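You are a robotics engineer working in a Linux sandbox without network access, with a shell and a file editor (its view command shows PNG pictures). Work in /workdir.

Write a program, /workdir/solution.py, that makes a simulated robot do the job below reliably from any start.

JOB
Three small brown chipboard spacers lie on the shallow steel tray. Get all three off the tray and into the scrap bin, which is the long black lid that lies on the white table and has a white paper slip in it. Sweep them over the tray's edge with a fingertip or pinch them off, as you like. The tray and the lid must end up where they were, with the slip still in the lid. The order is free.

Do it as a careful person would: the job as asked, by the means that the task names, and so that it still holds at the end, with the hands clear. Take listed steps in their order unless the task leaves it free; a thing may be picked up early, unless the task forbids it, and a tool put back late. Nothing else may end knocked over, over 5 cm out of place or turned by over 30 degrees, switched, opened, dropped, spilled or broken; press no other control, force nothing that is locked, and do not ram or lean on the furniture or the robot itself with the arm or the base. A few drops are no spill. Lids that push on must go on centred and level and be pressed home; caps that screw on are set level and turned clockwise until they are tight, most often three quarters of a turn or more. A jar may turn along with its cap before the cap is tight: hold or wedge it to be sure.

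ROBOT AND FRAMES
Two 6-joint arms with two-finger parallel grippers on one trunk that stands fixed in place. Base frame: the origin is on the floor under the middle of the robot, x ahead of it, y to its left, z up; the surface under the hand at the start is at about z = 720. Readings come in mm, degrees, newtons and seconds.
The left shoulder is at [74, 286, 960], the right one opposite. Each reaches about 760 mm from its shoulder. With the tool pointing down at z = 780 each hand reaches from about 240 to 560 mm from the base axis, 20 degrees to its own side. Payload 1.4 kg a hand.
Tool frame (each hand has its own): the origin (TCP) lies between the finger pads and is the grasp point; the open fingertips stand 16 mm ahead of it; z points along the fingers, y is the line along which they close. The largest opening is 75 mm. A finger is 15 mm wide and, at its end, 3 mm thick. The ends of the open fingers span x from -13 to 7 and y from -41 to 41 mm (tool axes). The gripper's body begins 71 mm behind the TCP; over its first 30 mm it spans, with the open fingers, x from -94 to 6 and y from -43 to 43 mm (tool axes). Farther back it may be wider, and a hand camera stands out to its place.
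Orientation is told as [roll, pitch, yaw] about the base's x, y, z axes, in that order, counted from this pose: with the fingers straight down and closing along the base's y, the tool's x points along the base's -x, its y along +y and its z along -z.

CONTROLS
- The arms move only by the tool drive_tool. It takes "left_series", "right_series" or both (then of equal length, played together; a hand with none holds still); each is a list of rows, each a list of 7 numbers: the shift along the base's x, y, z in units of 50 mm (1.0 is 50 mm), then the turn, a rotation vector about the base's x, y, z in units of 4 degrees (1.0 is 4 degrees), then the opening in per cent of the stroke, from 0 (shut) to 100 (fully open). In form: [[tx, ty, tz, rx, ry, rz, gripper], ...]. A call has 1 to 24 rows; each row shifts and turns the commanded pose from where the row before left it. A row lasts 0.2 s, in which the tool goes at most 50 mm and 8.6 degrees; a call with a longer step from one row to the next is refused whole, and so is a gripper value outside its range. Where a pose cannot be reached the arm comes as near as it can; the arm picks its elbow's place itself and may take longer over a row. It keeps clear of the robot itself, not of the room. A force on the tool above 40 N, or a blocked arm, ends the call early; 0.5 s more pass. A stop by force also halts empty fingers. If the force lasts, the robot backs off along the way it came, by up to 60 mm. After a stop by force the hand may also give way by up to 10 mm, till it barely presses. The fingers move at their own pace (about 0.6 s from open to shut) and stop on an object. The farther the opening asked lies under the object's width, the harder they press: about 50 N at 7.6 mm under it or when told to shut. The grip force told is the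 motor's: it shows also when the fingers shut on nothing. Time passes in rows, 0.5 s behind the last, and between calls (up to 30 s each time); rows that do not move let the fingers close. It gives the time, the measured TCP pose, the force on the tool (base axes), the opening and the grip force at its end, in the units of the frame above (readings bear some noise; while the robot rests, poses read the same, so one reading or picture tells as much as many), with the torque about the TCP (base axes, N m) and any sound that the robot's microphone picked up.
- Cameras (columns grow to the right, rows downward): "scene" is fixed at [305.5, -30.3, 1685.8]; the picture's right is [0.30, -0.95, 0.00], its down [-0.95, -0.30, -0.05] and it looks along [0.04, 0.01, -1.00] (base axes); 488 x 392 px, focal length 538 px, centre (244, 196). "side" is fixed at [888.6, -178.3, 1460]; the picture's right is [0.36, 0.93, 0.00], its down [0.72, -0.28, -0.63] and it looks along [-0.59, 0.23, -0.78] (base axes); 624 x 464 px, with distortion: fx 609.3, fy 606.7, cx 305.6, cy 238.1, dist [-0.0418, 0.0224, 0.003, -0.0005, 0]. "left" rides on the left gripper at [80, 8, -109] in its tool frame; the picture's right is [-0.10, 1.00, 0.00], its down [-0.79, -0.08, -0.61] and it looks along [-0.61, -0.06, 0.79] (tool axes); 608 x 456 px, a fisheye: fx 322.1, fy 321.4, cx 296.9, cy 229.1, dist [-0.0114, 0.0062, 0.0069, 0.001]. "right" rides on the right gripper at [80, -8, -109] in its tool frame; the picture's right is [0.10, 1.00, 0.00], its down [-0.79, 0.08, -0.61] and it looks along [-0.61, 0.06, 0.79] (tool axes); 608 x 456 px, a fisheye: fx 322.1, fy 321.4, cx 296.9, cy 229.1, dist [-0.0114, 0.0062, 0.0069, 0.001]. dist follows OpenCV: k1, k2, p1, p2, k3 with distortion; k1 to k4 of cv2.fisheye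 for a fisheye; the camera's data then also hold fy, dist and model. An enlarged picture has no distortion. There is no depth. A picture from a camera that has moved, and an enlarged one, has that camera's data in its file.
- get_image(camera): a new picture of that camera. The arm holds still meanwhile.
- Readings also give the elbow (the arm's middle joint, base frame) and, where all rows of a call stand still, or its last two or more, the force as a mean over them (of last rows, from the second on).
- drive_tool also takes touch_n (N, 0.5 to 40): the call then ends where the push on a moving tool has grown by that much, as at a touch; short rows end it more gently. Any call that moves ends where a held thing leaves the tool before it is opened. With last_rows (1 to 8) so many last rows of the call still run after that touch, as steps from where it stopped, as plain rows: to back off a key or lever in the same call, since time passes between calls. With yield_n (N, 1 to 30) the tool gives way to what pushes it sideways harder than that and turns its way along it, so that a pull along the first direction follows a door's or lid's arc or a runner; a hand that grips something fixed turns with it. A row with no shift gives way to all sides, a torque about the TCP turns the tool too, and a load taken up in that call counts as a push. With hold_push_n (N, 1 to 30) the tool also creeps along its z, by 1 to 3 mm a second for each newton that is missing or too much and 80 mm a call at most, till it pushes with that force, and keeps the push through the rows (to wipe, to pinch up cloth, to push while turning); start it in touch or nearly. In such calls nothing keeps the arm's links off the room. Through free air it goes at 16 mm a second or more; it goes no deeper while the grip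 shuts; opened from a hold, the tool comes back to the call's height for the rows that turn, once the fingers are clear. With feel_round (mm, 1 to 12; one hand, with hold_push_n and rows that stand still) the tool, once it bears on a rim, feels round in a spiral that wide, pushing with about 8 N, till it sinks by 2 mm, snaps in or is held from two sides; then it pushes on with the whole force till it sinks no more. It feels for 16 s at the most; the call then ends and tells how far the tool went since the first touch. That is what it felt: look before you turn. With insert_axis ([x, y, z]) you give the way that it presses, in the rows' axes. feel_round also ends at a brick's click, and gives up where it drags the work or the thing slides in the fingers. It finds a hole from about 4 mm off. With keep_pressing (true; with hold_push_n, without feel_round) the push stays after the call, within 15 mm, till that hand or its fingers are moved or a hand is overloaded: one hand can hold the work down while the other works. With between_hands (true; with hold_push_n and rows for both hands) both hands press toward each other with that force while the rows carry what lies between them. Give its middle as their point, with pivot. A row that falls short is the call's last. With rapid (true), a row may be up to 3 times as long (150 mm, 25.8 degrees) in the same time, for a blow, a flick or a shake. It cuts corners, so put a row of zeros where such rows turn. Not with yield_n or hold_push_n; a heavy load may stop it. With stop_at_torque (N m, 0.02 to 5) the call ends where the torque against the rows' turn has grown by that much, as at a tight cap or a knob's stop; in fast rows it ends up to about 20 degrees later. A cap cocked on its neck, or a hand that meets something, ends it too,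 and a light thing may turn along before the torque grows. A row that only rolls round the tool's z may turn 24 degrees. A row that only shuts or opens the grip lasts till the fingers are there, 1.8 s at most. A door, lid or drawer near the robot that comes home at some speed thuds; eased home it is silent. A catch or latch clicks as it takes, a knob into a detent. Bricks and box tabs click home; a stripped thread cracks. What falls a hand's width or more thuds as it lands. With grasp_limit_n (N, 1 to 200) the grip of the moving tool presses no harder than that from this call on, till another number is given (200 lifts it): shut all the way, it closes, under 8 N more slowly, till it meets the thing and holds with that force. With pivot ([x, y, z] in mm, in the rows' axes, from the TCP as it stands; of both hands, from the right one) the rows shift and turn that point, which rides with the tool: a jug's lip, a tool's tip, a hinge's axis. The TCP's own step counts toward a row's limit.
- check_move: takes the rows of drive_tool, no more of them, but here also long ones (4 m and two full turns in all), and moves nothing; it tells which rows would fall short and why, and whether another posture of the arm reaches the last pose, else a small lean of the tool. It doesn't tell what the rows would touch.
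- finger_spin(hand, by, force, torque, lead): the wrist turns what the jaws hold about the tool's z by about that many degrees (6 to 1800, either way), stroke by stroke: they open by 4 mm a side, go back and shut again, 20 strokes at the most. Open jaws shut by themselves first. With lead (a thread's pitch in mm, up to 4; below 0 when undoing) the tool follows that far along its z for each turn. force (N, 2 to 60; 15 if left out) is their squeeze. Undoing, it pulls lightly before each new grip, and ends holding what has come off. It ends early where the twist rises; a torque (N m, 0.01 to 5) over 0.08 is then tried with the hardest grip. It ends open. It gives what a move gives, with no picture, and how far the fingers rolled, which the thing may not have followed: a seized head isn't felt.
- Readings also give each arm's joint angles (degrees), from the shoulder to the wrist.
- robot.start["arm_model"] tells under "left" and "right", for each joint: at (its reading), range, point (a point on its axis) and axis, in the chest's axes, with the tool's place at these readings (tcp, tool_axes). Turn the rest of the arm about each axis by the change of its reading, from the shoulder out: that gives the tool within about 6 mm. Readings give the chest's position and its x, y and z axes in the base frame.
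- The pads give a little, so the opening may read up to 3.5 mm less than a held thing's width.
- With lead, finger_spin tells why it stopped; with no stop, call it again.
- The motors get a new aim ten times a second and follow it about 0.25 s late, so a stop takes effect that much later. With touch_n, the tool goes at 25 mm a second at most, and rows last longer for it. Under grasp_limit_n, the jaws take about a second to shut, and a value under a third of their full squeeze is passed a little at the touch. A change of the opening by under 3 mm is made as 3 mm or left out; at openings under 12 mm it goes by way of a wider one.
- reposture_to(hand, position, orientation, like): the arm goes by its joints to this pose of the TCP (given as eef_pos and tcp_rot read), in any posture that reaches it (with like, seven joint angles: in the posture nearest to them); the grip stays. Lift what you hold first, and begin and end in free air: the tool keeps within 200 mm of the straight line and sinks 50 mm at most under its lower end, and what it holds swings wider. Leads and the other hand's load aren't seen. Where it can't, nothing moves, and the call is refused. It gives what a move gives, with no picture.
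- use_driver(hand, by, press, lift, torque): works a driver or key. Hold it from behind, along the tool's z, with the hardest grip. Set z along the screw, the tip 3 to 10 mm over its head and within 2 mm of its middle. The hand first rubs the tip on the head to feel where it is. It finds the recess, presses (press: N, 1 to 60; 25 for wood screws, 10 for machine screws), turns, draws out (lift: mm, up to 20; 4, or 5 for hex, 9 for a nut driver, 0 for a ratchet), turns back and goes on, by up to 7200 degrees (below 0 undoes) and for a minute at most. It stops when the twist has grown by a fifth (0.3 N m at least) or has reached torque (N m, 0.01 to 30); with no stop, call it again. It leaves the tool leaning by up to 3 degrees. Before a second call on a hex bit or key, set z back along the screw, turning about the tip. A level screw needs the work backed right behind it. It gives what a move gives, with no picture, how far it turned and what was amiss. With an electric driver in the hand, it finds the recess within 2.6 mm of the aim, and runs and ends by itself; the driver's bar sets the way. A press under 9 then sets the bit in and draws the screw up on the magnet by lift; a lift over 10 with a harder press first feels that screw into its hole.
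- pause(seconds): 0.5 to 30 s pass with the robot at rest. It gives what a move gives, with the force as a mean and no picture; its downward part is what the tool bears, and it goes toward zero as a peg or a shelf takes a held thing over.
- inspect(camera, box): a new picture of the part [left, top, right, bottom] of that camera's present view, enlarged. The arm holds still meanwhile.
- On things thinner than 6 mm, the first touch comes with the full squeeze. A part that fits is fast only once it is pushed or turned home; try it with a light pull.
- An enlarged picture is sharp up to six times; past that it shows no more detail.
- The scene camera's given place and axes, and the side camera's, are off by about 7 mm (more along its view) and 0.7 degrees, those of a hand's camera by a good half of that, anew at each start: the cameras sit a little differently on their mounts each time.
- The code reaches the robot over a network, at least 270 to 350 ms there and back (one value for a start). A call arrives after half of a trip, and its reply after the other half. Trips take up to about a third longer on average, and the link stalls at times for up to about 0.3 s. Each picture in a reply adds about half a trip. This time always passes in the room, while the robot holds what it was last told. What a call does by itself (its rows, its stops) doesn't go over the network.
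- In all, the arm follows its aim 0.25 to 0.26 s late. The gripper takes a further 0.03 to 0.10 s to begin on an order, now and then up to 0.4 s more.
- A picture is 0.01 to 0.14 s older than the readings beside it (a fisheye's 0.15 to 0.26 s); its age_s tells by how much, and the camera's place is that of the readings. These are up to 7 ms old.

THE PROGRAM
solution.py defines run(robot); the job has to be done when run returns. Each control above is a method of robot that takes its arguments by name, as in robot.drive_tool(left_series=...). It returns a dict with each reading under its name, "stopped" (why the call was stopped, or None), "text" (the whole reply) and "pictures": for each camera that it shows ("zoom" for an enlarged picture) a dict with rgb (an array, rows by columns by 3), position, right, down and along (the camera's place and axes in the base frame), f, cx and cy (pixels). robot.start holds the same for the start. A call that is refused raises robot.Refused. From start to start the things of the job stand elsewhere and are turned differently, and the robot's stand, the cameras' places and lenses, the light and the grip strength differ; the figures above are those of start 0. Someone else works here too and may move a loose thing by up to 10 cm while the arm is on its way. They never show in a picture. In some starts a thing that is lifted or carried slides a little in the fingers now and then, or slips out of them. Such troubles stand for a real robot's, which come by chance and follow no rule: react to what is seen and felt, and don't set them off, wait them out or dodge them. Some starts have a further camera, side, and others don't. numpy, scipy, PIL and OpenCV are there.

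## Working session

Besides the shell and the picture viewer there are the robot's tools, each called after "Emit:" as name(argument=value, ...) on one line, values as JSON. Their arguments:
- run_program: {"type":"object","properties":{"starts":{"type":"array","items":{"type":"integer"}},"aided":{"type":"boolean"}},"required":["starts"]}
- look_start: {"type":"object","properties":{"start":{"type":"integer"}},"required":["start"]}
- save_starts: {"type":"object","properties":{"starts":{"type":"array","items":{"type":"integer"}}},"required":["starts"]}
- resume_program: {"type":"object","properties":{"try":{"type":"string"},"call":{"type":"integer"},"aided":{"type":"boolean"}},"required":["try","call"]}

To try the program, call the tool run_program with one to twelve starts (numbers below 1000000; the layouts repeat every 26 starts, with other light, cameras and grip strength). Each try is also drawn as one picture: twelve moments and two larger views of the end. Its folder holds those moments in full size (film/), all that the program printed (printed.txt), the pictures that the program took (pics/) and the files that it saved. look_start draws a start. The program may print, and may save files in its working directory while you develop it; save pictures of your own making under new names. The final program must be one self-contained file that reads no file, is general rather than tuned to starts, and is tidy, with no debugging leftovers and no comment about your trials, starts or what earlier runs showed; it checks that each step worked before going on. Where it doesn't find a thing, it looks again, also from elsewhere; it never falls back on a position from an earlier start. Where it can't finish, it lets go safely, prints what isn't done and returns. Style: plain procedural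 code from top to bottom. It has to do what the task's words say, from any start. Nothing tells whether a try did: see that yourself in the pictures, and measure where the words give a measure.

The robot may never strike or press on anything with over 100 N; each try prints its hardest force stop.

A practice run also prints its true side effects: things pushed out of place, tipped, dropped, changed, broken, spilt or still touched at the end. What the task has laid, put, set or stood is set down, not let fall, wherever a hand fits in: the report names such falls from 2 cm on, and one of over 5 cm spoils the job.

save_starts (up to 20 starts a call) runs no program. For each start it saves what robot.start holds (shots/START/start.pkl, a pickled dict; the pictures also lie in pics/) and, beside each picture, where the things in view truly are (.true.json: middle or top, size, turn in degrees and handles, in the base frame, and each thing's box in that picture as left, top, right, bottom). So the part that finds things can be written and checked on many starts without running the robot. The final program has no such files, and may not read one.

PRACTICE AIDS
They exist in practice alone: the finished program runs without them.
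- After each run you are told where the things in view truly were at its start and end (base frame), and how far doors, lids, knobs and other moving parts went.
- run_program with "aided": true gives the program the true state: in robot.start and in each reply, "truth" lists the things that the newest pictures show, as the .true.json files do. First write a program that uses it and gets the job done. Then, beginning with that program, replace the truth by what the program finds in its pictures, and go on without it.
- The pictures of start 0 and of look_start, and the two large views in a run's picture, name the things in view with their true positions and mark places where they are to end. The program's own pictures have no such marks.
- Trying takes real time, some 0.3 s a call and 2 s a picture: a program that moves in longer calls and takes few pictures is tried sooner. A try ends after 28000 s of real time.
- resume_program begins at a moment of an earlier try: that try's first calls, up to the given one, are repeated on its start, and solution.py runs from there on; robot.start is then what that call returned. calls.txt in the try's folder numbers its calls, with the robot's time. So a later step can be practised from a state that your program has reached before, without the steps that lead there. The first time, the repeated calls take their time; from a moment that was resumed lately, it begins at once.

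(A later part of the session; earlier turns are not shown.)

```bash
cd /workdir && cat p1_vision.py
```

```text
"""Pinch three chipboard spacers off a steel tray and lay them in the black lid under it.

A fixed camera finds the lid, the tray and the spacers. The hand's own camera then measures
a spacer's whole pose, which also shows how the soft arm really stands. Lengths are in mm,
angles in degrees. A flat thing is a pair (centre, axes): x along its length, z up.
"""
import itertools
from functools import partial

import cv2
import numpy as np
from scipy.ndimage import map_coordinates
from scipy.optimize import least_squares
from scipy.spatial.transform import Rotation

COUNT = 3
SPACER = np.array([70.0, 30.0])
TRAY = np.array([200.0, 90.0])
LID = np.array([430.0, 170.0])
SLIP = np.array([90.0, 50.0])
THICK = 4.0
TABLE_Z = 720.0
LID_FLOOR_Z = TABLE_Z + 4
LID_RIM_Z = TABLE_Z + 56
TRAY_FLOOR_Z = LID_RIM_Z + 4
TRAY_RIM_Z = LID_RIM_Z + 14
OVERHANG = 12.0                         # how far beyond the tray the middle of a spacer on its rim may seem
WORK_CORNER, WORK_SIZE = np.array([120.0, -640.0]), np.array([760.0, 1280.0])

HANDS = ("left", "right")
UP = np.array([0.0, 0.0, 1.0])
ORIGIN = np.zeros(3), np.eye(3)
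DOWN = np.diag([-1.0, 1.0, -1.0])       # the tool's axes when it stands square on a frame
TIP = np.array([0.0, 0.0, 16.0])        # between the fingertips, in the tool's axes
STROKE = 75.0
RELEASE = 42.0                          # opening that lets a spacer go
SQUEEZE_N = 16.0
CARRY_Z = TRAY_RIM_Z + 32               # the fingertips' height over the work
CHECK_HEIGHT = 16.0                     # their height for the last look before a pinch
ROUNDS = 15
DROPS = []  #DBG
BLIND = False  #DBG
GLARE = False  #DBG
LEAN_SCORE = []  #DBG
def log(*a):  #DBG
    with open("log.txt", "a") as f: print(*a, file=f)  #DBG


# ---------------------------------------------------------------- geometry

def turn(rotvec):
    return Rotation.from_rotvec(np.asarray(rotvec, float), degrees=True).as_matrix()


def turn_between(a, b):
    """The rotation vector that takes the axes b to the axes a."""
    return Rotation.from_matrix(a @ np.swapaxes(b, -1, -2)).as_rotvec(degrees=True)


def yawed(angle):
    return turn(np.multiply.outer(angle, UP))


def yaw_of(axes):
    return np.degrees(np.arctan2(axes[..., 1, 0], axes[..., 0, 0]))


def wrap(angle, period=360.0):
    return (angle + period / 2) % period - period / 2


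def within(thing, size, point, margin=0.0):
    return bool((np.abs((point - thing[0]) @ thing[1])[:2] < size / 2 + margin).all())


def apart(a, b):
    """Distance over the table and turn between two poses of an oblong thing."""
    return np.linalg.norm((a[0] - b[0])[:2]), abs(wrap(yaw_of(a[1]) - yaw_of(b[1]), 180))


def crosswise(thing, z):
    """The pose of something that lies across the thing at the height z."""
    return np.array([*thing[0][:2], z]), thing[1] @ yawed(90.0)


def carried(thing, old, new):
    """Where a thing goes when it rides along from the pose old to the pose new."""
    rot = new[1] @ old[1].T
    return new[0] + rot @ (thing[0] - old[0]), rot @ thing[1]


def options(*ranges):
    """Every combination of the values, one array for each range."""
    return np.array(list(itertools.product(*ranges)), float).T


def outline(size, spacing):
    """Points round an oblong, and their outward normals."""
    points, normals = [], []
    for across, sign in itertools.product((0, 1), (-1, 1)):
        half = size[1 - across] / 2 - spacing
        side = np.zeros((int(2 * half / spacing) + 1, 3))
        side[:, 1 - across] = np.linspace(-half, half, len(side))
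        side[:, across] = sign * size[across] / 2
        points.append(side)
        normals.append(np.tile(sign * np.eye(3)[across], (len(side), 1)))
    return np.vstack(points), np.vstack(normals)


# ---------------------------------------------------------------- pictures

def project(pic, points):
    q = points - pic["position"]
    x, y, z = q @ pic["right"], q @ pic["down"], q @ pic["along"]
    if pic.get("model") == "fisheye":
        r = np.hypot(x, y) + 1e-9
        t = np.arctan2(r, z)
        s = t * np.polyval([*pic["dist"][::-1], 1], t * t) / r
        x, y = x * s, y * s
    else:
        z = np.maximum(z, 1.0)
        x, y = x / z, y / z
        if pic.get("dist") is not None:
            k1, k2, p1, p2, k3 = pic["dist"]
            r2 = x * x + y * y
            s = np.polyval([k3, k2, k1, 1], np.minimum(r2, 1.0))
            x, y = (x * s + 2 * p1 * x * y + p2 * (r2 + 2 * x * x),
                    y * s + p1 * (r2 + 2 * y * y) + 2 * p2 * x * y)
    return np.stack([pic["f"] * x + pic["cx"], pic.get("fy", pic["f"]) * y + pic["cy"]], -1)


def onto_level(pic, point, z):
    """Where the camera's line of sight through a point meets the height z."""
    ray = point - pic["position"]
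    return pic["position"] + ray * (z - pic["position"][2]) / ray[..., 2:]


def tint_of(pic):
    rgb = pic["rgb"].astype(np.float32)
    top, low = rgb.max(2), rgb.min(2)
    grey = (top < 250) & (low > 70) & (top - low < 0.2 * top)
    if grey.sum() < 500:
        return np.ones(3, np.float32)
    return np.median(rgb[grey] / rgb[grey].mean(1, keepdims=True), 0)


def develop(pic, tint):
    """Adds a colour image free of the camera's cast, and its log brightness (0 is white)."""
    colour = np.minimum(pic["rgb"].astype(np.float32) * (tint.max() / tint), 255)
    grey = cv2.GaussianBlur(colour.mean(2), (0, 0), 0.5)
    return dict(pic, colour=cv2.GaussianBlur(colour, (0, 0), 0.8),
                light=np.log(np.clip(grey / max(np.percentile(grey, 92), 1), 0.1, 1.3)))


def pixels(pic, layer, uv):
    """A layer of the picture at a table of pixels; NaN outside the picture."""
    uv = uv.astype(np.float32)
    return cv2.remap(pic[layer], uv[..., 0], uv[..., 1], cv2.INTER_LINEAR, borderValue=(np.nan,) * 3)


def sample(pic, layer, points):
    return pixels(pic, layer, project(pic, points))


def camera_axes(pic):
    return np.array([pic["right"], pic["down"], pic["along"]])


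def top_view(pic, layer, corner, size, z, step):
    x, y = np.meshgrid(*(np.arange(0, s, step) + c for s, c in zip(size, corner)))
    return sample(pic, layer, np.stack([x, y, np.full_like(x, z)], -1))


def square_grid(angle, step, reach):
    """The cells of a square grid round the origin, told in axes turned by the angle."""
    line = np.arange(-int(reach / step), int(reach / step) + 1) * step
    return np.stack(np.meshgrid(line, line), -1) @ yawed(angle)[:2, :2]


def is_brown(rgb, least=0.085, most=0.36):
    r, g, b = rgb[..., 0], rgb[..., 1], rgb[..., 2]
    warmth = (r - b) / (r + 1)
    hue = (g - b) / np.maximum(r - b, 1)
    washed_out = (r > 243) & (r - b > 14) & (warmth < most) & (hue > 0.15) & (hue < 1.15)
    return washed_out | (warmth > least) & (warmth < most) & (hue > 0.15) & (hue < 0.8) & (r > 45)


def whites_as_brown(pic):
    """The picture with its blown-out parts in pale brown, for an overexposed spacer may look white."""
    return dict(pic, colour=np.minimum(pic["colour"], np.float32([255, 235, 210])))


# ---------------------------------------------------------------- finding things

def mount_error(pic, tool, opening):
    """How far a hand's camera sits from its given place, along its own axes, by the fingers' outline."""
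    height = np.arange(2, 46, 2.0)
    one, z = np.ones_like(height), TIP[2] - height
    outer = np.stack([6.6 * one, opening / 2 + np.interp(height, (0, 28, 46), (2, 7, 14.5)), z], 1)
    inner = np.stack([-np.interp(height, (0, 12, 46), (3.6, 15.3, 36.5)), opening / 2 * one, z], 1)
    edges = tool[0] + np.array([outer, inner, outer * [1, -1, 1], inner * [1, -1, 1]]) @ tool[1].T
    error = np.zeros(3)
    for reach, step, probe in ((12, 1.0, 2.0), (1, 0.25, 1.0)):
        line = np.arange(-reach, reach + step, step)
        errors = error + options(line, line, 2 * line).T
        uv = project(pic, edges - (errors @ camera_axes(pic))[:, None, None])
        tangent = np.gradient(uv, axis=2)
        across = probe * tangent[..., ::-1] * [1, -1] / np.linalg.norm(tangent, axis=-1, keepdims=True)
        sides = [np.log(pixels(pic, "colour", (uv + sign * across).reshape(len(uv), -1, 2)) + 15) for sign in (1, -1)]
        contrast = np.nan_to_num(np.abs(sides[0] - sides[1]).max(-1))
        error = errors[(contrast / (contrast + 0.5)).mean(1).argmax()]
    return error


def find_spacers(pic, around, reach, z, step=2.0):
    """Brown oblongs of a spacer's size at the height z, also where they touch each other."""
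    corner = around[:2] - reach
    view = top_view(pic, "colour", corner, (2 * reach, 2 * reach), z, step)
    mask = cv2.morphologyEx(is_brown(view).astype(np.uint8), cv2.MORPH_OPEN, np.ones((3, 3), np.uint8))
    count, labels, stats, _ = cv2.connectedComponentsWithStats(mask)
    area = SPACER.prod() / step**2
    angles = np.arange(0.0, 180.0, 4.0)
    shapes = [(np.abs(square_grid(angle, step, 46)) - SPACER / 2).max(-1) for angle in angles]
    found = []
    for label in range(1, count):
        left, top, width, height, cells = stats[label]
        if not 0.55 * area < cells < 3.8 * area or not is_brown(np.median(view[labels == label], 0), 0.1, 0.28):
            continue
        blob = (labels == label)[top:top + height, left:left + width].astype(np.float32)
        while blob.sum() > 0.5 * area:
            scores = np.array([cv2.filter2D(blob, -1, np.clip(0.5 - shape / 4, 0, 1) * 1.3 - 0.3 * (shape < 6),
                                            borderType=cv2.BORDER_CONSTANT) for shape in shapes]) / area
            k, row, col = np.unravel_index(scores.argmax(), scores.shape)
            if scores[k, row, col] < 0.6:
                break
            found.append((np.array([*(corner + step * np.array([left + col, top + row])), z]), yawed(angles[k])))
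            corners = cv2.boxPoints(((float(col), float(row)), SPACER / step + 1, angles[k]))
            cv2.fillConvexPoly(blob, corners.round().astype(np.int32), 0)
    return found


def fit_spacer(pic, spacer, tilt_doubt=20.0):
    """The whole pose of a spacer's top face from its four edges, or None if they aren't there."""
    centre, axes = spacer
    points, normals = outline(SPACER, 2.5)
    tangents = np.cross(normals, UP)
    for reach in (6.0, 3.5, 1.5, 1.0):
        world = centre + points @ axes.T
        uv = project(pic, world)
        tangent = project(pic, world + tangents @ axes.T) - uv
        across = tangent[:, ::-1] * [1, -1] / np.linalg.norm(tangent, axis=1, keepdims=True)
        scale = ((project(pic, world + normals @ axes.T) - uv) * across).sum(1)
        across *= np.sign(scale)[:, None]
        span = max(reach * np.abs(scale).mean(), 2.0) + 1.5
        offsets = np.arange(-span, span, 0.25)
        at = uv[:, None] + across[:, None] * offsets[:, None]
        profile = np.stack([map_coordinates(pic["colour"][..., c], [at[..., 1], at[..., 0]], order=1)
                            for c in range(3)], -1)
        slope = profile[:, 6:] - profile[:, :-6]
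        strength = np.abs(slope.mean(-1)) + 3 * np.maximum(slope[..., 2] - slope[..., 0], 0)
        peak = strength > np.maximum(10, 0.35 * strength.max(1, keepdims=True))
        peak[:, 1:-1] &= (strength[:, 1:-1] >= strength[:, 2:]) & (strength[:, 1:-1] > strength[:, :-2])
        peak[:, [0, -1]] = False
        good = peak.any(1) & is_brown(profile[:, 0], 0.06)
        if good.mean() < 0.3:
            return None
        edge = uv + across * offsets[3:-3][peak.argmax(1)][:, None]

        def misfit(change):
            c, r = centre + change[:3], turn(change[3:]) @ axes
            gaps = ((project(pic, c + points @ r.T) - edge) * across).sum(1)[good]
            return np.r_[gaps, np.degrees(np.cross(r[:, 2], spacer[1][:, 2])) / tilt_doubt]

        fit = least_squares(misfit, np.zeros(6), loss="soft_l1" if reach > 2 else "cauchy", f_scale=0.5)
        if np.linalg.norm(fit.x[:3]) > 150:
            return None
        centre, axes = centre + fit.x[:3], turn(fit.x[3:]) @ axes
    on_edge = np.zeros(len(points), bool)
    on_edge[good] = np.abs(fit.fun[:-3]) < 1.0
    sides = sorted(on_edge[normals @ n > 0.5].mean() for n in np.unique(normals, axis=0))
    if on_edge.mean() < 0.5 or sides[1] < 0.3:
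        return None
    return centre, axes


def spot_spacer(pic, expected):
    """The spacer that lies about as expected, flat or with one end up on the tray's rim; or None."""
    for view, z in itertools.product((pic, whites_as_brown(pic)), expected[0][2] + np.array([0.0, 10.0])):
        for centre, axes in sorted(find_spacers(view, expected[0], 110, z), key=partial(apart, expected)):
            guess = centre, yawed(yaw_of(expected[1]) + wrap(yaw_of(axes) - yaw_of(expected[1]), 180))
            distance, angle = apart(guess, expected)
            spacer = distance < 50 and angle < 20 and fit_spacer(view, guess, 8.0)
            if spacer and abs(spacer[0][2] - z) < 22:
                return spacer
    return None


def lid_score(pic, centres, axes, probe, tray=None):
    """How much of the lid's dark silhouette the picture shows at each of these poses."""
    points, normals = outline(LID, 10.0)
    world, out = centres[:, None] + points @ axes.swapaxes(1, 2), normals @ axes.swapaxes(1, 2)
    covered = np.zeros(world.shape[:2], bool)
    if tray:
        covered = (np.abs((world - tray[0]) @ tray[1][:, :2]) < TRAY / 2 + 8).all(-1)
    wall_faces_camera = ((pic["position"] - world) * out).sum(-1) > 0
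    world[..., 2] = np.where(wall_faces_camera, TABLE_Z, LID_RIM_Z)
    inside = np.minimum(sample(pic, "light", world - probe * out), sample(pic, "light", world - out))
    rise = sample(pic, "light", world + (probe + 1) * out) - inside
    edge = np.where(covered, 0.5, np.nan_to_num(np.clip(rise / 1.2, 0, 1) * np.clip(-2 * inside, 0, 1), nan=0.25))
    one, other = (edge[:, sign * normals[:, 1] > 0.5].mean(1) for sign in (1, -1))
    return 0.75 * np.sqrt(one * other) + 0.25 * edge[:, normals[:, 1] == 0].mean(1)


def tray_score(pic, centres, axes, probe):
    """How much of the tray's rim the picture shows at each of these poses, all sides alike."""
    points, normals = outline(TRAY, 6.0)
    world, out = centres[:, None] + points @ axes.swapaxes(1, 2), normals @ axes.swapaxes(1, 2)
    across = np.array([sample(pic, "light", world + (k * probe - 1) * out) for k in (-1, -0.5, 0, 0.5, 1)])
    edge = np.nan_to_num(np.clip(np.ptp(across, axis=0) / 0.6, 0, 1) * np.clip(across.max(0) + 1.8, 0, 1), nan=0.4)
    sides = np.array([edge[:, normals @ n > 0.5].mean(1) for n in np.unique(normals, axis=0)])
    return np.sqrt(sides + 0.01).mean(0) ** 2


def settle(pic, score, thing, reach, swing, step=5.0):
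    """The best pose near the given one, within reach (along, across) and swing, and its score."""
    centre, axes = thing
    for step, fine in ((step, step / 2), (step / 4, step / 8)):
        ranges = [np.arange(-(r // s), r // s + 1) * s for r, s in zip((*reach, swing), (step, step, fine))]
        grid = options(*ranges).T
        centres, turned = centre + grid[:, :2] @ axes[:, :2].T, axes @ yawed(grid[:, 2])
        scores = np.concatenate([score(pic, centres[k:k + 2000], turned[k:k + 2000], max(0.8 * step, 2.5))
                                 for k in range(0, len(grid), 2000)])
        centre, axes = centres[scores.argmax()], turned[scores.argmax()]
        reach, swing = np.minimum(reach, step), min(swing, fine)
    return (centre, axes), scores.max()


def find_slip(pic, lid):
    """The white slip on the lid's floor, or None."""
    step = 2.0
    half = LID / 2 - 4
    u, v = np.meshgrid(np.arange(-half[0], half[0], step), np.arange(-half[1], half[1], step))
    floor = lid[0] + np.stack([u, v, np.full_like(u, LID_FLOOR_Z - lid[0][2])], -1) @ lid[1].T
    light = np.nan_to_num(sample(pic, "light", floor), nan=-2.3)
    white = (light > max(np.median(light) + 0.45, -0.5)) & ~is_brown(sample(pic, "colour", floor))
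    white = cv2.morphologyEx(white.astype(np.uint8), cv2.MORPH_OPEN, np.ones((7, 7), np.uint8))
    for blob in cv2.findContours(white, cv2.RETR_EXTERNAL, cv2.CHAIN_APPROX_NONE)[0]:
        middle, (long, short), angle = cv2.minAreaRect(blob)
        if long < short:
            long, short, angle = short, long, angle + 90
        if (abs(long * step - SLIP[0]) < 12 and 18 < short * step < SLIP[1] + 10
                and cv2.contourArea(blob) > 0.85 * long * short):
            return floor[int(middle[1]), int(middle[0])], lid[1] @ yawed(angle)
    return None


def dark_strips(pic):
    """A few places where a dark strip of the lid's width runs between lighter ground."""
    step = 5.0
    view = top_view(pic, "light", WORK_CORNER, WORK_SIZE, (TABLE_Z + LID_RIM_Z) / 2, step)
    view = np.nan_to_num(view, nan=-1.0)
    angles = np.arange(0.0, 360.0, 3.0)
    sides = []
    for angle in angles:
        along, across = np.moveaxis(square_grid(angle, step, 200), -1, 0)
        wall, beside = ((np.abs(along) < 150) & (np.abs(across - LID[1] / 2 - k) < 7) for k in (-6, 17))
        sides.append(cv2.filter2D(view, -1, beside / beside.sum() - wall / wall.sum(),
                                  borderType=cv2.BORDER_REPLICATE))
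    both = np.minimum(*np.split(np.array(sides), 2))
    best, which = both.max(0), both.argmax(0)
    strips = []
    for _ in range(6):
        row, col = np.unravel_index(best.argmax(), best.shape)
        centre = np.array([*(WORK_CORNER + step * np.array([col, row])), LID_RIM_Z])
        strips.append((centre, yawed(angles[which[row, col]])))
        cv2.circle(best, (int(col), int(row)), int(150 / step), -9.0, -1)
    return strips


def find_lid_and_tray(pic, known):
    """The lid, its x pointing away from the tray, and the tray across it; or None.

    The tray is sought where it was, under whatever looks like a spacer, and across dark strips.
    """
    spacers = find_spacers(pic, WORK_CORNER + WORK_SIZE / 2, 500, TRAY_FLOOR_Z + THICK)[:8]
    strips = [settle(pic, lid_score, strip, (0, 20), 5) for strip in dark_strips(pic)]
    guesses = [(known["tray"], (45, 45))] if known else []
    guesses += [(crosswise(spacer, TRAY_RIM_Z), (75, 45)) for spacer in spacers]
    guesses += [(crosswise(strip, TRAY_RIM_Z), (20, 290)) for strip, walls in strips if walls > 0.2]
    choices = []
    for guess, reach in guesses:
        tray, rim = settle(pic, tray_score, guess, reach, 15)
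        if rim < 0.5 or any(apart(tray, other)[0] < 3 for *_, other in choices):
            continue
        lid, walls = settle(pic, partial(lid_score, tray=tray), crosswise(tray, LID_RIM_Z), (195, 20), 10)
        if (lid[0] - tray[0]) @ lid[1][:, 0] < 0:
            lid = lid[0], lid[1] @ yawed(180.0)
        signs = (3 * (find_slip(pic, lid) is not None) + sum(within(tray, TRAY, centre) for centre, _ in spacers)
                 + 2 * bool(known and apart(tray, known["tray"])[0] < 20))
        log("   lid/tray", lid[0], round(walls, 2), round(rim, 2), signs / 3)  #DBG
        choices.append((walls + rim + 0.1 * signs, lid, tray))
    score, *pair = max(choices, key=lambda choice: choice[0], default=(0,))
    return pair if score > 1.25 else None


def lies_on_table(pic, spacer):
    points, normals = outline(SPACER, 5.0)
    around = sample(pic, "light", spacer[0] + (points + 12 * normals)[None] @ spacer[1].T)
    return (around > -0.5).mean() > 0.55


def spacers_on_tray(pic, tray):
    """The spacers on the tray whose edges show as well as their colour, for glare may look brown."""
    guesses = find_spacers(pic, tray[0], 140, TRAY_FLOOR_Z + THICK)
    fits = [fit_spacer(pic, guess, 0.5) for guess in guesses if within(tray, TRAY, guess[0], OVERHANG)]
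    log("   on tray", len(guesses), [f is not None for f in fits], [round(f[0][2]) for f in fits if f])  #DBG
    return [(onto_level(pic, centre, TRAY_FLOOR_Z + THICK), yawed(yaw_of(axes))) for centre, axes in filter(None, fits)
            if centre[2] > LID_RIM_Z - 20 or within(tray, TRAY, onto_level(pic, centre, TRAY_RIM_Z))]


def spacers_off_tray(pic, lid, tray):
    """The spacers in the lid, and those that lie on the table near it."""
    done, strays = [], []
    for centre, axes in find_spacers(pic, lid[0], 420, LID_FLOOR_Z + THICK):
        on_table = onto_level(pic, centre, TABLE_Z + THICK), axes
        if within(tray, TRAY, onto_level(pic, centre, TRAY_RIM_Z), OVERHANG):
            continue
        if within(lid, LID, centre):
            done.append((centre, axes))
        elif within(lid, LID, centre, 200) and lies_on_table(pic, on_table) and fit_spacer(pic, on_table, 0.5):
            strays.append(on_table)
    return done, strays


def leaning_spacers(pic, lid, tray):
    """The top end of a spacer that stands in the lid and leans on the tray, as a list of one or none.

    Its face has to be brown, but not what lies beside it, before its foot or behind its top.
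    """
    def brown_share(starts, axes, lengths, widths=(-12, -6, 0, 6, 12)):
        patch = options(lengths, widths, (0,)).T
        return is_brown(sample(pic, "colour", starts[:, None] + patch @ axes.swapaxes(-1, -2)), 0.1).mean(1)

    across, slope = options(np.arange(-64, 65, 2), np.arange(50, 87, 3))
    axes = lid[1] @ turn(np.outer(slope, (0, 1, 0)))
    rims = tray[0] + TRAY[1] / 2 * lid[1][:, 0] + np.outer(across, lid[1][:, 1])
    tops = np.c_[rims[:, :2], LID_FLOOR_Z + SPACER[0] * np.sin(np.radians(slope))]
    feet = tops + SPACER[0] * axes[..., 0]
    scores = (brown_share(tops, axes, range(10, 64, 4)) - brown_share(tops, axes, range(14, 44, 4), (-20, 20))
              - brown_share(feet, lid[1], (7, 11, 15)) - brown_share(rims, lid[1], (-6, -8)))
    scores *= (onto_level(pic, feet, TRAY_RIM_Z) - rims) @ lid[1][:, 0] > 12
    best = scores > scores.max() - 0.03  #DBG
    LEAN_SCORE[:] = scores.max(), across[best].mean(), slope[best].mean()  #DBG
    log("   lean", np.round(LEAN_SCORE, 2))  #DBG
    return [tops[scores > scores.max() - 0.03].mean(0)] if scores.max() > 0.75 else []
```

```bash
cd /workdir && cat p2_motion.py
```

```text
# ---------------------------------------------------------------- the arms

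def read_pose(reply, hand):
    return (np.array(reply[hand + "_eef_pos"], float),
            Rotation.from_euler("xyz", reply[hand + "_tcp_rot"], degrees=True).as_matrix() @ DOWN)


def make_rig(robot):
    """All that is known about the robot: its aims, and what the cameras have taught about its hands."""
    start = robot.start
    rig = {"robot": robot, "reply": start, "tint": {name: tint_of(pic) for name, pic in start["pictures"].items()}}
    for hand in HANDS:
        pose, pic = read_pose(start, hand), develop(start["pictures"][hand], rig["tint"][hand])
        rig[hand] = {"aim": pose, "opening": STROKE, "mount": mount_error(pic, pose, start[hand + "_width"]),
                     "tilt": np.eye(3), "rise": 0.0, "levelled": False}
        log("mount", hand, rig[hand]["mount"])  #DBG
    return rig


def true_pose(rig, hand):
    place, axes = read_pose(rig["reply"], hand)
    return place + rig[hand]["rise"] * UP, rig[hand]["tilt"] @ axes


def tip_of(rig, hand):
    place, axes = true_pose(rig, hand)
    return place + axes @ TIP


def pose_for(rig, hand, tip, frame):
    """The readings at which the fingertips truly stand at tip, square on the given frame."""
    arm, axes = rig[hand], frame @ DOWN
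    return tip - axes @ TIP - arm["rise"] * UP, arm["tilt"].T @ axes


def raised(pose, height):
    return pose[0] + height * UP, pose[1]


def joint_angles(rig, hand, places, axes):
    """Solves the arm's model for many poses at once. Gives the angles and what is missed."""
    start = rig["robot"].start
    model, chest = start["arm_model"][hand], np.array(start["chest axes"], float)
    places, axes = (places - start["chest position"]) @ chest.T, chest @ axes
    limits = np.array(model["range"], float)
    joints = np.tile(np.array(model["at"], float), (len(places), 1))
    joints[:, 6] += yaw_of(axes @ DOWN) * model["axis"][6][2]
    for _ in range(18):
        rot, shift = np.tile(np.eye(3), (len(places), 1, 1)), np.zeros(places.shape)
        spins, points = [], []
        for k, (axis, point) in enumerate(zip(np.array(model["axis"]), np.array(model["point"]))):
            spins.append(rot @ axis)
            points.append(rot @ point + shift)
            rot = rot @ turn(np.outer(joints[:, k] - model["at"][k], axis))
            shift = points[-1] - rot @ point
        tcp = rot @ model["tcp"] + shift
        miss = np.hstack([places - tcp, 4 * turn_between(axes, rot @ np.array(model["tool_axes"]).T)])
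        slopes = np.stack([np.hstack([np.radians(np.cross(s, tcp - p)), 4 * s]) for s, p in zip(spins, points)], 1)
        step = (slopes @ np.linalg.solve(slopes.swapaxes(1, 2) @ slopes + 0.05 * np.eye(6), miss[..., None]))[..., 0]
        joints += step * np.minimum(1, 20 / (np.abs(step).max(1, keepdims=True) + 1e-9))
        joints = np.clip(joints, limits[:, 0], limits[:, 1])
    return joints, np.linalg.norm(miss, axis=1)


def strain(rig, hand, poses):
    """A cost that is 0 where the arm stands at ease, and grows near and beyond its joints' ends."""
    joints, miss = joint_angles(rig, hand, *poses)
    limits = np.array(rig["robot"].start["arm_model"][hand]["range"], float)
    room = np.minimum(joints - limits[:, 0], limits[:, 1] - joints)
    wanted = np.array([10, 10, 0, 48, 12, 10, 18])
    tight = np.maximum(wanted - room, 0) / np.maximum(wanted, 1)
    return 40 * (tight**2).sum(1) + 10 * np.maximum(miss - 1, 0) + 100 * (np.abs(yaw_of(poses[1] @ DOWN)) > 170)


def outward_axis(rig, hand, point):
    """The level axis about which a turn points the fingers away from the shoulder."""
    start = rig["robot"].start
    shoulder = start["chest position"] + np.array(start["arm_model"][hand]["point"][0]) @ start["chest axes"]
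    axis = np.cross(point - shoulder, UP)
    return axis / np.linalg.norm(axis)


def eased(rig, hand, pose):
    """The pose, leaned about the fingertips away from the shoulder as far as the arm's reach asks."""
    leans = np.arange(0.0, 22.0, 3.0)
    axes = turn(np.outer(leans, outward_axis(rig, hand, pose[0]))) @ pose[1]
    places = pose[0] + (pose[1] - axes) @ TIP
    best = (strain(rig, hand, (places, axes)) + leans).argmin()
    return places[best], axes[best]


def drive(rig, hand, poses, opening=None, pace=25.0, **extras):
    """Moves the aim straight through the poses, by pace a row. False if the robot stopped early."""
    arm = rig[hand]
    arm["opening"] = arm["opening"] if opening is None else opening
    rows = []
    for place, axes in poses:
        shift, spin = place - arm["aim"][0], turn_between(axes, arm["aim"][1])
        count = int(max(np.linalg.norm(shift) / pace, np.linalg.norm(spin) / min(pace / 3, 7))) + 1
        rows += [[*(shift / 50 / count), *(spin / 4 / count), 100 * arm["opening"] / STROKE]] * count
        arm["aim"] = place, axes
    for first in range(0, len(rows), 24):
        series = np.array(rows[first:first + 24]).tolist()
        rig["reply"] = rig["robot"].drive_tool(**{hand + "_series": series}, **extras)
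        r = rig["reply"]  #DBG
        log("     ", r["time"], hand, "aim", arm["aim"][0], "read", r[hand + "_eef_pos"], r[hand + "_tcp_rot"], "tip", tip_of(rig, hand), "F", r[hand + "_wrist_force"], "w", r[hand + "_width"], "q4", *r[hand + "_joint angles"][3:5], r["stopped"] or "", [l for l in r["text"].split("\n") if not l.startswith(("left", "right", "chest", "time", "stopped"))] or "")  #DBG
        if rig["reply"]["stopped"]:
            arm["aim"] = read_pose(rig["reply"], hand)
            return False
    return True


def come_to_rest(rig, hand):
    """Waits till the soft arm has stopped swinging."""
    for _ in range(5):
        before = read_pose(rig["reply"], hand)[0]
        rig["reply"] = rig["robot"].pause(seconds=0.5)
        if np.linalg.norm(read_pose(rig["reply"], hand)[0] - before) < 0.5:
            break


def travel(rig, hand, pose, opening=None, pace=30.0):
    """Drives to a pose in free air. True if the hand got there."""
    for _ in range(2):
        if not drive(rig, hand, [pose], opening, pace):
            break
        place, axes = read_pose(rig["reply"], hand)
        if np.linalg.norm(place - pose[0]) < 22 and np.linalg.norm(turn_between(axes, pose[1])) < 6:
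            return True
        rig[hand]["aim"] = place, axes
    return False


def hover(rig, hand, tip, frame):
    """The aim for waiting over tip at the carrying height."""
    return eased(rig, hand, pose_for(rig, hand, np.array([*tip[:2], CARRY_Z]), frame))


def steer(rig, hand, tip, frame):
    """The aim that brings the fingertips to tip if the hand goes on trailing its aim as it does now."""
    place, axes = read_pose(rig["reply"], hand)
    want, aim = pose_for(rig, hand, tip, frame), rig[hand]["aim"]
    return aim[0] + want[0] - place, want[1] @ axes.T @ aim[1]


def rise_clear(rig, hand):
    """Lifts the fingertips straight up till they are well above the tray. True if they are."""
    for _ in range(3):
        lacking, aim = CARRY_Z - tip_of(rig, hand)[2], rig[hand]["aim"]
        if lacking < 8:
            break
        trailing = max(aim[0][2] - read_pose(rig["reply"], hand)[0][2], 10)
        height = read_pose(rig["reply"], hand)[0][2] + lacking + trailing
        drive(rig, hand, [eased(rig, hand, raised(aim, height - aim[0][2]))], pace=12.0)
    return tip_of(rig, hand)[2] > CARRY_Z - 8


def park(rig, hand):
    """Takes the hand out of the work and out of the fixed cameras' view."""
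    home = np.array([190.0, 460.0 if hand == "left" else -460.0, 1000.0])
    for _ in range(2):
        if np.linalg.norm(rig[hand]["aim"][0] - home) > 1:
            rise_clear(rig, hand)
            travel(rig, hand, (home, DOWN), STROKE, 40.0)


def touch_down(rig, hand, floor):
    """Lowers the fingertips till they rest lightly on something. Gives their height over the floor."""
    arm = rig[hand]
    going = drive(rig, hand, [raised(arm["aim"], floor - 3 - tip_of(rig, hand)[2])], pace=4.0)
    for _ in range(5):
        before = tip_of(rig, hand)[2]
        going = going and abs(before - floor - 1) < 5 and drive(rig, hand, [raised(arm["aim"], -4)], pace=2.5)
        if not going or before - tip_of(rig, hand)[2] < 1:
            break
    drive(rig, hand, [raised(arm["aim"], 3)])
    return tip_of(rig, hand)[2] - floor


def holds(rig, hand):
    return -2.5 < rig["reply"][hand + "_width"] - SPACER[1] < 3


def let_go(rig, hand):
    """Takes all press off the spacer, which might else spring up, and opens the fingers."""
    arm, low = rig[hand], tip_of(rig, hand)[2]
    if arm["opening"] == 0:
        for step in (7, 3, 3, 3, 3):
            if tip_of(rig, hand)[2] < low + 2:
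                drive(rig, hand, [raised(arm["aim"], step)])
        log("   let go at", round(tip_of(rig, hand)[2] - low, 1))  #DBG
        drive(rig, hand, [arm["aim"]], RELEASE)


# ---------------------------------------------------------------- choosing where to grip and to lay

def walls_of(thing, size, width, top):
    boxes = []
    for across, sign in itertools.product((0, 1), (-1, 1)):
        box = size.copy()
        box[across] = width
        boxes.append((thing[0] + sign * (size[across] - width) / 2 * thing[1][:, across], thing[1], box, top))
    return boxes


def fixed_boxes(scene):
    """The lid's walls and the tray, as upright boxes (centre, axes, size, top)."""
    return (walls_of(scene["lid"], LID, 4, LID_RIM_Z) + walls_of(scene["tray"], TRAY, 5, TRAY_RIM_Z)
            + [(*scene["tray"], TRAY, LID_RIM_Z - 4)])


def finger_points(opening):
    """The outer edges of both fingers, from the point between their tips."""
    height = np.r_[0:12:2.0, 12:90:3.0]
    slanted = np.interp(height, (0, 45, 58, 64), (6, 51, 75, 97))
    side = opening / 2 + np.interp(height, (0, 30, 52, 82), (3, 9, 18, 27))
    return np.vstack([np.stack([x, sign * side, height], 1)
                      for x in (slanted, np.full_like(height, -8)) for sign in (-1, 1)])


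def clearance(points, tips, frames, boxes):
    """For each pose, the least sideways gap between the boxes and the points that sink below their tops."""
    world = tips[:, None] + points @ frames.swapaxes(1, 2)
    gaps = np.full(len(tips), np.inf)
    for centre, axes, size, top in boxes:
        local, low = (world - centre) @ axes[:, :2], world[..., 2:] < top
        least, most = np.where(low, local, np.inf).min(1), np.where(low, local, -np.inf).max(1)
        gaps = np.minimum(gaps, np.maximum(least - size / 2, -size / 2 - most).max(1))
    return gaps


def grip_pose(spacer, shift, lean):
    """Tip and frame for a pinch that is shifted along the spacer and leaned (a turn in its axes)."""
    centre, axes = spacer
    return centre + np.multiply.outer(shift, axes[:, 0]) - THICK * axes[:, 2], axes @ turn(lean)


def plan_grip(rig, hand, scene, spacer):
    """The best (cost, shift, lean, opening) for a pinch across the spacer."""
    shift, roll, pitch = options((0, -10, 10, -20, 20), (0, 2, 4, 6), np.arange(-20, 21, 5))
    lean = np.stack([roll * np.sign(outward_axis(rig, hand, spacer[0]) @ spacer[1][:, 0]), pitch, 0 * roll], 1)
    tips, frames = grip_pose(spacer, shift, lean)
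    effort = (0.3 * np.abs(shift) + 0.7 * np.abs(pitch) + 2 * roll**2
              + strain(rig, hand, pose_for(rig, hand, tips + CHECK_HEIGHT * UP, frames)))
    boxes = fixed_boxes(scene) + [(*s, SPACER, s[0][2] + 1) for s in scene["todo"] if apart(s, spacer)[0] > 12]
    plans = []
    for opening in (54.0, 50.0, 46.0, 42.0, 38.0):
        room = np.minimum(clearance(finger_points(opening), tips, frames, boxes), (opening - SPACER[1]) / 2)
        costs = effort + 2 * np.maximum(12 - room, 0) + 6 * np.maximum(5 - room, 0)
        plans.append((costs.min(), shift[costs.argmin()], lean[costs.argmin()], opening))
    return min(plans, key=lambda plan: plan[0])


def plan_lay(rig, hand, scene, spacer, grip):
    """The best (cost, tip, frame) for laying down in the lid a spacer that is pinched at the pose grip."""
    lid = scene["lid"]
    held = carried(spacer, grip, ORIGIN)
    along, across, swing, lean = options(np.arange(-180, 181, 12), np.arange(-36, 37, 12),
                                         (0, -20, 20, -45, 45), (0, -8, 8, -16, 16))
    heading = yaw_of(spacer[1]) + wrap(yaw_of(lid[1]) - yaw_of(spacer[1]), 180) + swing
    frames = yawed(heading) @ turn(np.outer(lean, (0, 1, 0))) @ held[1].T
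    underside = held[0] + (outline(SPACER, 5.0)[0] - THICK * UP) @ held[1].T
    tips = lid[0] + np.outer(along, lid[1][:, 0]) + np.outer(across, lid[1][:, 1])
    tips[:, 2] = LID_FLOOR_Z - np.minimum((frames[:, 2] @ underside.T).min(1), 0)
    walls = clearance(np.vstack([finger_points(RELEASE), underside]), tips, frames, fixed_boxes(scene))
    keep = np.argsort(-walls)[:max((walls > 5).sum(), 50)]
    tips, frames, walls, across, swing, lean = (a[keep] for a in (tips, frames, walls, across, swing, lean))
    taken = scene["done"] + [carried(place, ORIGIN, lid) for place in scene["used"]]
    flat = [(*s, SPACER, LID_RIM_Z) for s in taken] + [(*s, SLIP, LID_RIM_Z) for s in scene["slips"]]
    beside = clearance(underside * [1, 1.5, 1], tips, frames, flat)
    costs = (np.maximum(20 - walls, 0) + 4 * np.maximum(10 - walls, 0) + 1.5 * np.clip(9 - beside, 0, 20)
             + 0.1 * np.abs(np.abs(across) - 24) + 0.15 * np.abs(swing) + 0.7 * np.abs(lean)
             + 0.03 * np.linalg.norm((tips - scene["tray"][0])[:, :2], axis=1)
             + strain(rig, hand, pose_for(rig, hand, tips + 12 * UP, frames)))
    return costs.min(), tips[costs.argmin()], frames[costs.argmin()]


def choose(rig, scene, failures):
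    """The hand and the spacer, its x pointing as the hand's will, that are the easiest to do next."""
    grips = []
    for hand, (centre, axes), flip in itertools.product(HANDS, scene["todo"], (0.0, 180.0)):
        spacer = centre, axes @ yawed(flip)
        cost, shift, lean, _ = plan_grip(rig, hand, scene, spacer)
        missed = sum(used == hand and apart(tried, spacer)[0] < 12 and tried[1][:, 0] @ spacer[1][:, 0] > 0.9
                     for used, tried in failures)
        cost += 25 * max(missed - 1, 0) + 8 * (not rig[hand]["levelled"])
        grips.append((cost, hand, spacer, grip_pose(spacer, shift, lean)))
    best = np.inf, None, None
    for cost, hand, spacer, grip in sorted(grips, key=lambda choice: choice[0])[:4]:
        if cost < best[0]:
            log("   option", hand, spacer[0], round(yaw_of(spacer[1])), round(cost, 1))  #DBG
            cost += plan_lay(rig, hand, scene, spacer, grip)[0]
            best = min(best, (cost, hand, spacer), key=lambda choice: choice[0])
    return best[1:]
```

```bash
cd /workdir && cat p3_job.py
```

```text
# ---------------------------------------------------------------- looking

def tell(reply):  #DBG
    if "truth" in reply:  #DBG
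        things = reply["truth"]  #DBG
        things = things["things"] if isinstance(things, dict) and "things" in things else things  #DBG
        log("   TRUTH", *sorted("%s%s/%s%s" % (t["name"].split()[-1], str([round(c) for c in t["centre"]]).replace(" ", ""), round(t.get("yaw", 0)), "/tilt%s" % t["tilt"] if t.get("tilt") else "") for t in things if "pack" not in t["name"]))  #DBG
def corrected(rig, camera, pic):
    """The picture, with a hand camera's pose put right for its mount and for the arm's known error."""
    if camera not in HANDS:
        return pic
    place, arm = read_pose(rig["reply"], camera)[0], rig[camera]
    lever = pic["position"] + arm["mount"] @ camera_axes(pic) - place
    return dict(pic, position=place + arm["rise"] * UP + arm["tilt"] @ lever,
                **{name: arm["tilt"] @ pic[name] for name in ("right", "down", "along")})


def take(rig, camera):
    reply = rig["robot"].get_image(camera=camera)
    tell(reply)  #DBG
    return corrected(rig, camera, develop(reply["pictures"][camera], rig["tint"][camera]))


def close_up(rig, camera, thing, size):
    """An enlarged picture, with an exposure of its own, of an oblong of that size round the thing."""
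    start = rig["robot"].start
    lens = start["pictures"][camera]
    if camera in HANDS:
        lens = dict(lens, position=lens["position"] + rig[camera]["mount"] @ camera_axes(lens))
        thing = carried(thing, true_pose(rig, camera), read_pose(start, camera))
    uv = project(lens, thing[0] + outline(size, 5.0)[0] @ thing[1].T)
    last = np.array(lens["rgb"].shape[1::-1]) - 1
    first = np.clip(uv.min(0), 0, last - 60)
    box = np.r_[first, np.clip(uv.max(0), first + 60, last)].astype(int)
    pic = rig["robot"].inspect(camera=camera, box=box.tolist())["pictures"]["zoom"]
    return corrected(rig, camera, develop(pic, rig["tint"][camera]))


def read_scene(rig, camera, known):
    """Lid, tray, slips, spacers to move (todo), done and leaning, and the lid's used places; or None."""
    pic = take(rig, camera)
    pair = camera in HANDS and known and find_again(pic, known) or find_lid_and_tray(pic, known)
    if not pair:
        return None
    lid, tray = pair
    todo = spacers_on_tray(close_up(rig, camera, tray, TRAY + 30), tray)
    if GLARE and camera not in HANDS: todo = []  #DBG
    done, strays = spacers_off_tray(pic, lid, tray)
    return {"camera": camera, "lid": lid, "tray": tray, "slips": list(filter(None, [find_slip(pic, lid)])),
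            "todo": todo + strays[:max(COUNT - len(todo) - len(done), 0)], "done": done,
            "leaning": leaning_spacers(pic, lid, tray), "used": known["used"] if known else []}


def find_again(pic, scene):
    """Lid and tray, if the picture shows the tray near to where the scene has it; else None."""
    tray, rim = settle(pic, tray_score, scene["tray"], (75, 45), 7.5)
    log("   again: tray", np.round(apart(tray, scene["tray"]), 1), round(rim, 2))  #DBG
    return ((scene["lid"][0] + tray[0] - scene["tray"][0], scene["lid"][1]), tray) if rim > 0.65 else None


def unfinished(scene):
    return bool(scene and (scene["todo"] or scene["leaning"]))


def lookouts(rig, hand, known):
    """Poses for a hand's camera: over the tray if its place is known, else over the table."""
    if known:
        tip = np.array([*known["tray"][0][:2], CARRY_Z + 45])
        poses = [eased(rig, hand, pose_for(rig, hand, tip, known["tray"][1] @ yawed(side))) for side in (90.0, -90.0)]
    else:
        poses = [(np.array([330.0, y if hand == "left" else -y, 1000.0]), turn((0, -pitch, 0)) @ DOWN)
                 for y, pitch in itertools.product((240, 40), (8, 26))]
    return [pose for pose in poses if strain(rig, hand, (pose[0][None], pose[1][None]))[0] < 60]


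def survey(rig, known, laid):
    """The best reading of the scene, from as many places as it takes to account for all spacers."""
    def count(scene):
        return len(scene["todo"]) + max(len(scene["done"]), laid)

    best = None
    for hand in HANDS:
        park(rig, hand)
    if BLIND: rig["tint"].pop("scene", 0), rig["tint"].pop("side", 0)  #DBG
    for camera in (name for name in ("scene", "side", *HANDS) if name in rig["tint"]):
        for pose in lookouts(rig, camera, best or known) if camera in HANDS else [None]:
            if unfinished(best) or best and count(best) >= COUNT:
                break
            if pose and travel(rig, camera, pose, STROKE):
                come_to_rest(rig, camera)
            scene = read_scene(rig, camera, best or known)
            if scene and (best is None or unfinished(scene) or count(scene) > count(best)):
                best = scene
        if camera in HANDS:
            park(rig, camera)
    return best


def measure(rig, hand, spacer):
    """The spacer's whole pose as the resting hand sees it, or None if it isn't about there."""
    pic = close_up(rig, hand, spacer, SPACER + 24)
    return fit_spacer(pic, spacer) or fit_spacer(whites_as_brown(pic), spacer)


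def correct_arm(rig, hand, spacer, rotvec, top):
    """Learns that the hand is turned by rotvec more than was thought, and that the spacer is at the height top."""
    arm, place = rig[hand], true_pose(rig, hand)[0]
    centre, axes = carried(spacer, (place, np.eye(3)), (place, turn(rotvec)))
    arm.update(tilt=turn(rotvec) @ arm["tilt"], rise=arm["rise"] + top - centre[2], levelled=True)
    return np.array([*centre[:2], top]), axes


def shifted(scene, shift):
    """The scene, moved over the table."""
    def move(thing):
        return thing[0] + shift * [1, 1, 0], thing[1]

    return dict(scene, **{name: move(scene[name]) for name in ("lid", "tray")},
                **{name: list(map(move, scene[name])) for name in ("slips", "todo", "done")})


# ---------------------------------------------------------------- the job

def sight(rig, hand, scene, spacer):
    """Goes over the spacer. Gives the scene and the spacer as this hand sees them, or None.

    A spacer that lies flat shows the arm's error; the tray has to bear that out.
    """
    _, shift, lean, opening = plan_grip(rig, hand, scene, spacer)
    if not travel(rig, hand, hover(rig, hand, *grip_pose(spacer, shift, lean)), opening):
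        return None
    come_to_rest(rig, hand)
    found = spot_spacer(close_up(rig, hand, spacer, SPACER + 80), spacer)
    found = found and measure(rig, hand, found)
    if not found:
        return None
    arm, error = rig[hand], turn_between(spacer[1], found[1])
    log("   found", found[0], "error", error)  #DBG
    before, views = dict(arm), [found]
    if np.linalg.norm(error[:2]) < (3.5 if arm["levelled"] else 8):
        views.insert(0, correct_arm(rig, hand, found, error * [1, 1, abs(error[2]) < 9], spacer[0][2]))
    for seen in views:
        offset = seen[0] - spacer[0]
        log("   sighted", seen[0], "off", offset, "tilt", turn_between(rig[hand]["tilt"], np.eye(3)), "rise", round(rig[hand]["rise"], 1))  #DBG
        if spacer[0][2] < LID_RIM_Z:
            return shifted(scene, offset), seen
        pair = find_again(take(rig, hand), shifted(scene, offset))
        if pair:
            by_tray = pair[1][0] - scene["tray"][0]
            return shifted(scene, offset if np.linalg.norm((by_tray - offset)[:2]) < 10 else by_tray), seen
        arm.update(before)
    return None


def pinch(rig, hand, spacer, shift, lean, opening):
    """Lines the fingers up with the spacer, lowers them round it and shuts them. True if they hold it."""
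    tip, frame = grip_pose(spacer, shift, lean)
    for _ in range(4):
        aim = steer(rig, hand, tip + CHECK_HEIGHT * UP, frame)
        if not drive(rig, hand, [eased(rig, hand, raised(aim, 18)), aim], opening, 7.0):
            return False
        come_to_rest(rig, hand)
        spacer = measure(rig, hand, spacer)
        if spacer is None:
            return False
        tip, frame = grip_pose(spacer, shift, lean)
        off = (tip_of(rig, hand) - tip - (tip_of(rig, hand) - tip)[2] * UP) @ spacer[1]
        twist = turn_between(true_pose(rig, hand)[1], frame @ DOWN) @ spacer[1]
        log("   off", off, round((tip_of(rig, hand) - tip)[2], 1), "twist", twist)  #DBG
        if abs(off[0]) < 6 and abs(off[1]) < (opening - SPACER[1]) / 5 + 0.5 and (np.abs(twist) < (1.2, 3, 3)).all():
            break
    else:
        return False
    height = touch_down(rig, hand, tip[2])
    log("   touch", round(height, 1))  #DBG
    return height < 7 and drive(rig, hand, [rig[hand]["aim"]], 0.0, grasp_limit_n=SQUEEZE_N) and holds(rig, hand)


def set_down(rig, hand, tip, frame):
    """Lifts the pinched spacer, carries it over tip and lowers it there. True if it rests there."""
    if not (rise_clear(rig, hand) and holds(rig, hand) and travel(rig, hand, hover(rig, hand, tip, frame), pace=18.0)):
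        return False
    for height in (h for h in (40, 12) if tip[2] + h < CARRY_Z - 10):
        aim = steer(rig, hand, tip + height * UP, frame)
        if not (holds(rig, hand) and drive(rig, hand, [eased(rig, hand, aim) if height > 12 else aim], pace=10.0)):
            return False
        off = tip_of(rig, hand) - tip - height * UP
        log("   lower", height, off)  #DBG
        if np.linalg.norm(off[:2]) > 12 or off[2] > 14:
            return False
    height = touch_down(rig, hand, tip[2])
    log("   laid", round(height, 1), tip_of(rig, hand) - tip)  #DBG
    return height < 15


def move_spacer(rig, hand, scene, spacer):
    """Takes one spacer into the lid, or back to its place if the way there is blocked. True if it is in."""
    view = sight(rig, hand, scene, spacer)
    if view is None:
        log("FAILED sight")  #DBG
        return False
    scene, spacer = view
    _, shift, lean, opening = plan_grip(rig, hand, scene, spacer)
    log("   grip plan", round(_, 1), shift, lean, opening)  #DBG
    grip = grip_pose(spacer, shift, lean)
    if not pinch(rig, hand, spacer, shift, lean, opening):
        log("FAILED pinch")  #DBG
        return False
    for _ in range(3):
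        _, tip, frame = plan_lay(rig, hand, scene, spacer, grip)
        log("   lay plan", round(_, 1), tip, (tip - scene["lid"][0]) @ scene["lid"][1], turn_between(frame, scene["lid"][1]))  #DBG
        if DROPS:  #DBG
            d = DROPS.pop(0)  #DBG
            if d:  #DBG
                rise_clear(rig, hand); a = rig[hand]["aim"]; way = (tip - grip[0]) * [1, 1, 0]  #DBG
                step = way / np.linalg.norm(way) * d if np.isscalar(d) else scene["lid"][1] @ np.array([*d, 0.0])  #DBG
                drive(rig, hand, [eased(rig, hand, (a[0] + step, a[1]))], pace=18.0); drive(rig, hand, [rig[hand]["aim"]], 50.0); log("DROPPED", d); return False  #DBG
        done = set_down(rig, hand, tip, frame)
        if not done: log("FAILED lay")  #DBG
        if not holds(rig, hand):
            print("A spacer has slipped out of the fingers.")
            return False
        scene["used"].append(carried(carried(spacer, grip, (tip, frame)), scene["lid"], ORIGIN))
        if done:
            return True
    set_down(rig, hand, *grip)
    return False


def topple(rig, scene, from_tray, from_spacer):
    """Lowers shut fingers beside the leaning spacer, on its wall's side, and sweeps it over into the lid."""
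    top, frame = scene["leaning"][0], scene["lid"][1]
    outward = frame[:, 1] * np.copysign(1, (top - scene["tray"][0]) @ frame[:, 1])
    tip = np.array([*top[:2], LID_RIM_Z - 13]) + from_tray * frame[:, 0] + (SPACER[1] / 2 + from_spacer) * outward
    hand = min(HANDS, key=lambda name: strain(rig, name, pose_for(rig, name, tip[None], frame[None]))[0]
               + 30 * (not rig[name]["levelled"]))
    if not travel(rig, hand, hover(rig, hand, tip, frame), 0.0):
        return
    come_to_rest(rig, hand)
    pair = find_again(take(rig, hand), scene)
    if not pair:
        return
    tip += pair[1][0] - scene["tray"][0]
    for height in (45, 32, 18, 0):
        if not drive(rig, hand, [steer(rig, hand, tip + height * UP, frame)], pace=5.0):
            return
        log("   topple", hand, height, (tip_of(rig, hand) - tip) @ frame)  #DBG
    if tip_of(rig, hand)[2] < LID_RIM_Z - 7:
        drive(rig, hand, [eased(rig, hand, steer(rig, hand, tip - 60 * outward, frame))], pace=10.0)


def report(first, last, laid):
    """Prints whatever isn't as the job asks."""
    if last is None:
        print("Not done: the lid and the tray can't be found.")
        return
    faults = []
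    if last["todo"]:
        faults.append("%d spacer(s) still lie outside the lid" % len(last["todo"]))
    elif last["leaning"]:
        faults.append("a spacer in the lid may still lean on the tray")
    elif max(len(last["done"]), laid) < COUNT:
        faults.append("only %d spacer(s) can be seen in the lid" % len(last["done"]))
    if first["camera"] == last["camera"] and first["camera"] not in HANDS:
        for name in ("lid", "tray"):
            distance, angle = apart(first[name], last[name])
            if distance > 25 or angle > 10:
                faults.append("the %s has moved by %.0f mm and %.0f degrees" % (name, distance, angle))
        if first["slips"] and not last["slips"]:
            faults.append("the slip can't be seen in the lid")
    print("Not done: " + "; ".join(faults) + "." if faults else "All spacers are in the lid.")


def clear_tray(rig):
    """Looks, moves a spacer and looks again, till all of them lie in the lid."""
    laid, failures, gaps = 0, [], [(15, 7), (13, 4), (11, 10)]
    first = scene = survey(rig, None, laid)
    for _ in range(ROUNDS):
        if scene: log("survey", scene["camera"], "lid", scene["lid"][0], "tray", scene["tray"][0], "slip", len(scene["slips"]), "todo", *[s[0] for s in scene["todo"]], "done", *[s[0] for s in scene["done"]], "leaning", scene["leaning"])  #DBG
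        if scene is None:
            break
        laid = max(laid, min(len(scene["done"]), COUNT - len(scene["todo"])))
        if scene["leaning"] and gaps:
            print("A spacer leans on the tray: tipping it over.")
            topple(rig, scene, *gaps.pop(0))
        elif scene["todo"]:
            hand, spacer = choose(rig, scene, failures)
            if move_spacer(rig, hand, scene, spacer):
                laid += 1
            else:
                print("That move didn't work: looking again.")
                failures.append((hand, spacer))
            let_go(rig, hand)
        else:
            break
        scene = survey(rig, scene, laid)
    report(first, scene, laid)


def run(robot):
    np.set_printoptions(precision=1, suppress=True, linewidth=250)  #DBG
    rig = make_rig(robot)
    try:
        clear_tray(rig)
    except robot.Refused as refusal:
        print("Not done: the spacers may not all be in the lid, for a call was refused:", refusal)
        for hand in HANDS:
            rig[hand]["aim"] = read_pose(rig["reply"], hand)
            let_go(rig, hand)
            park(rig, hand)
```

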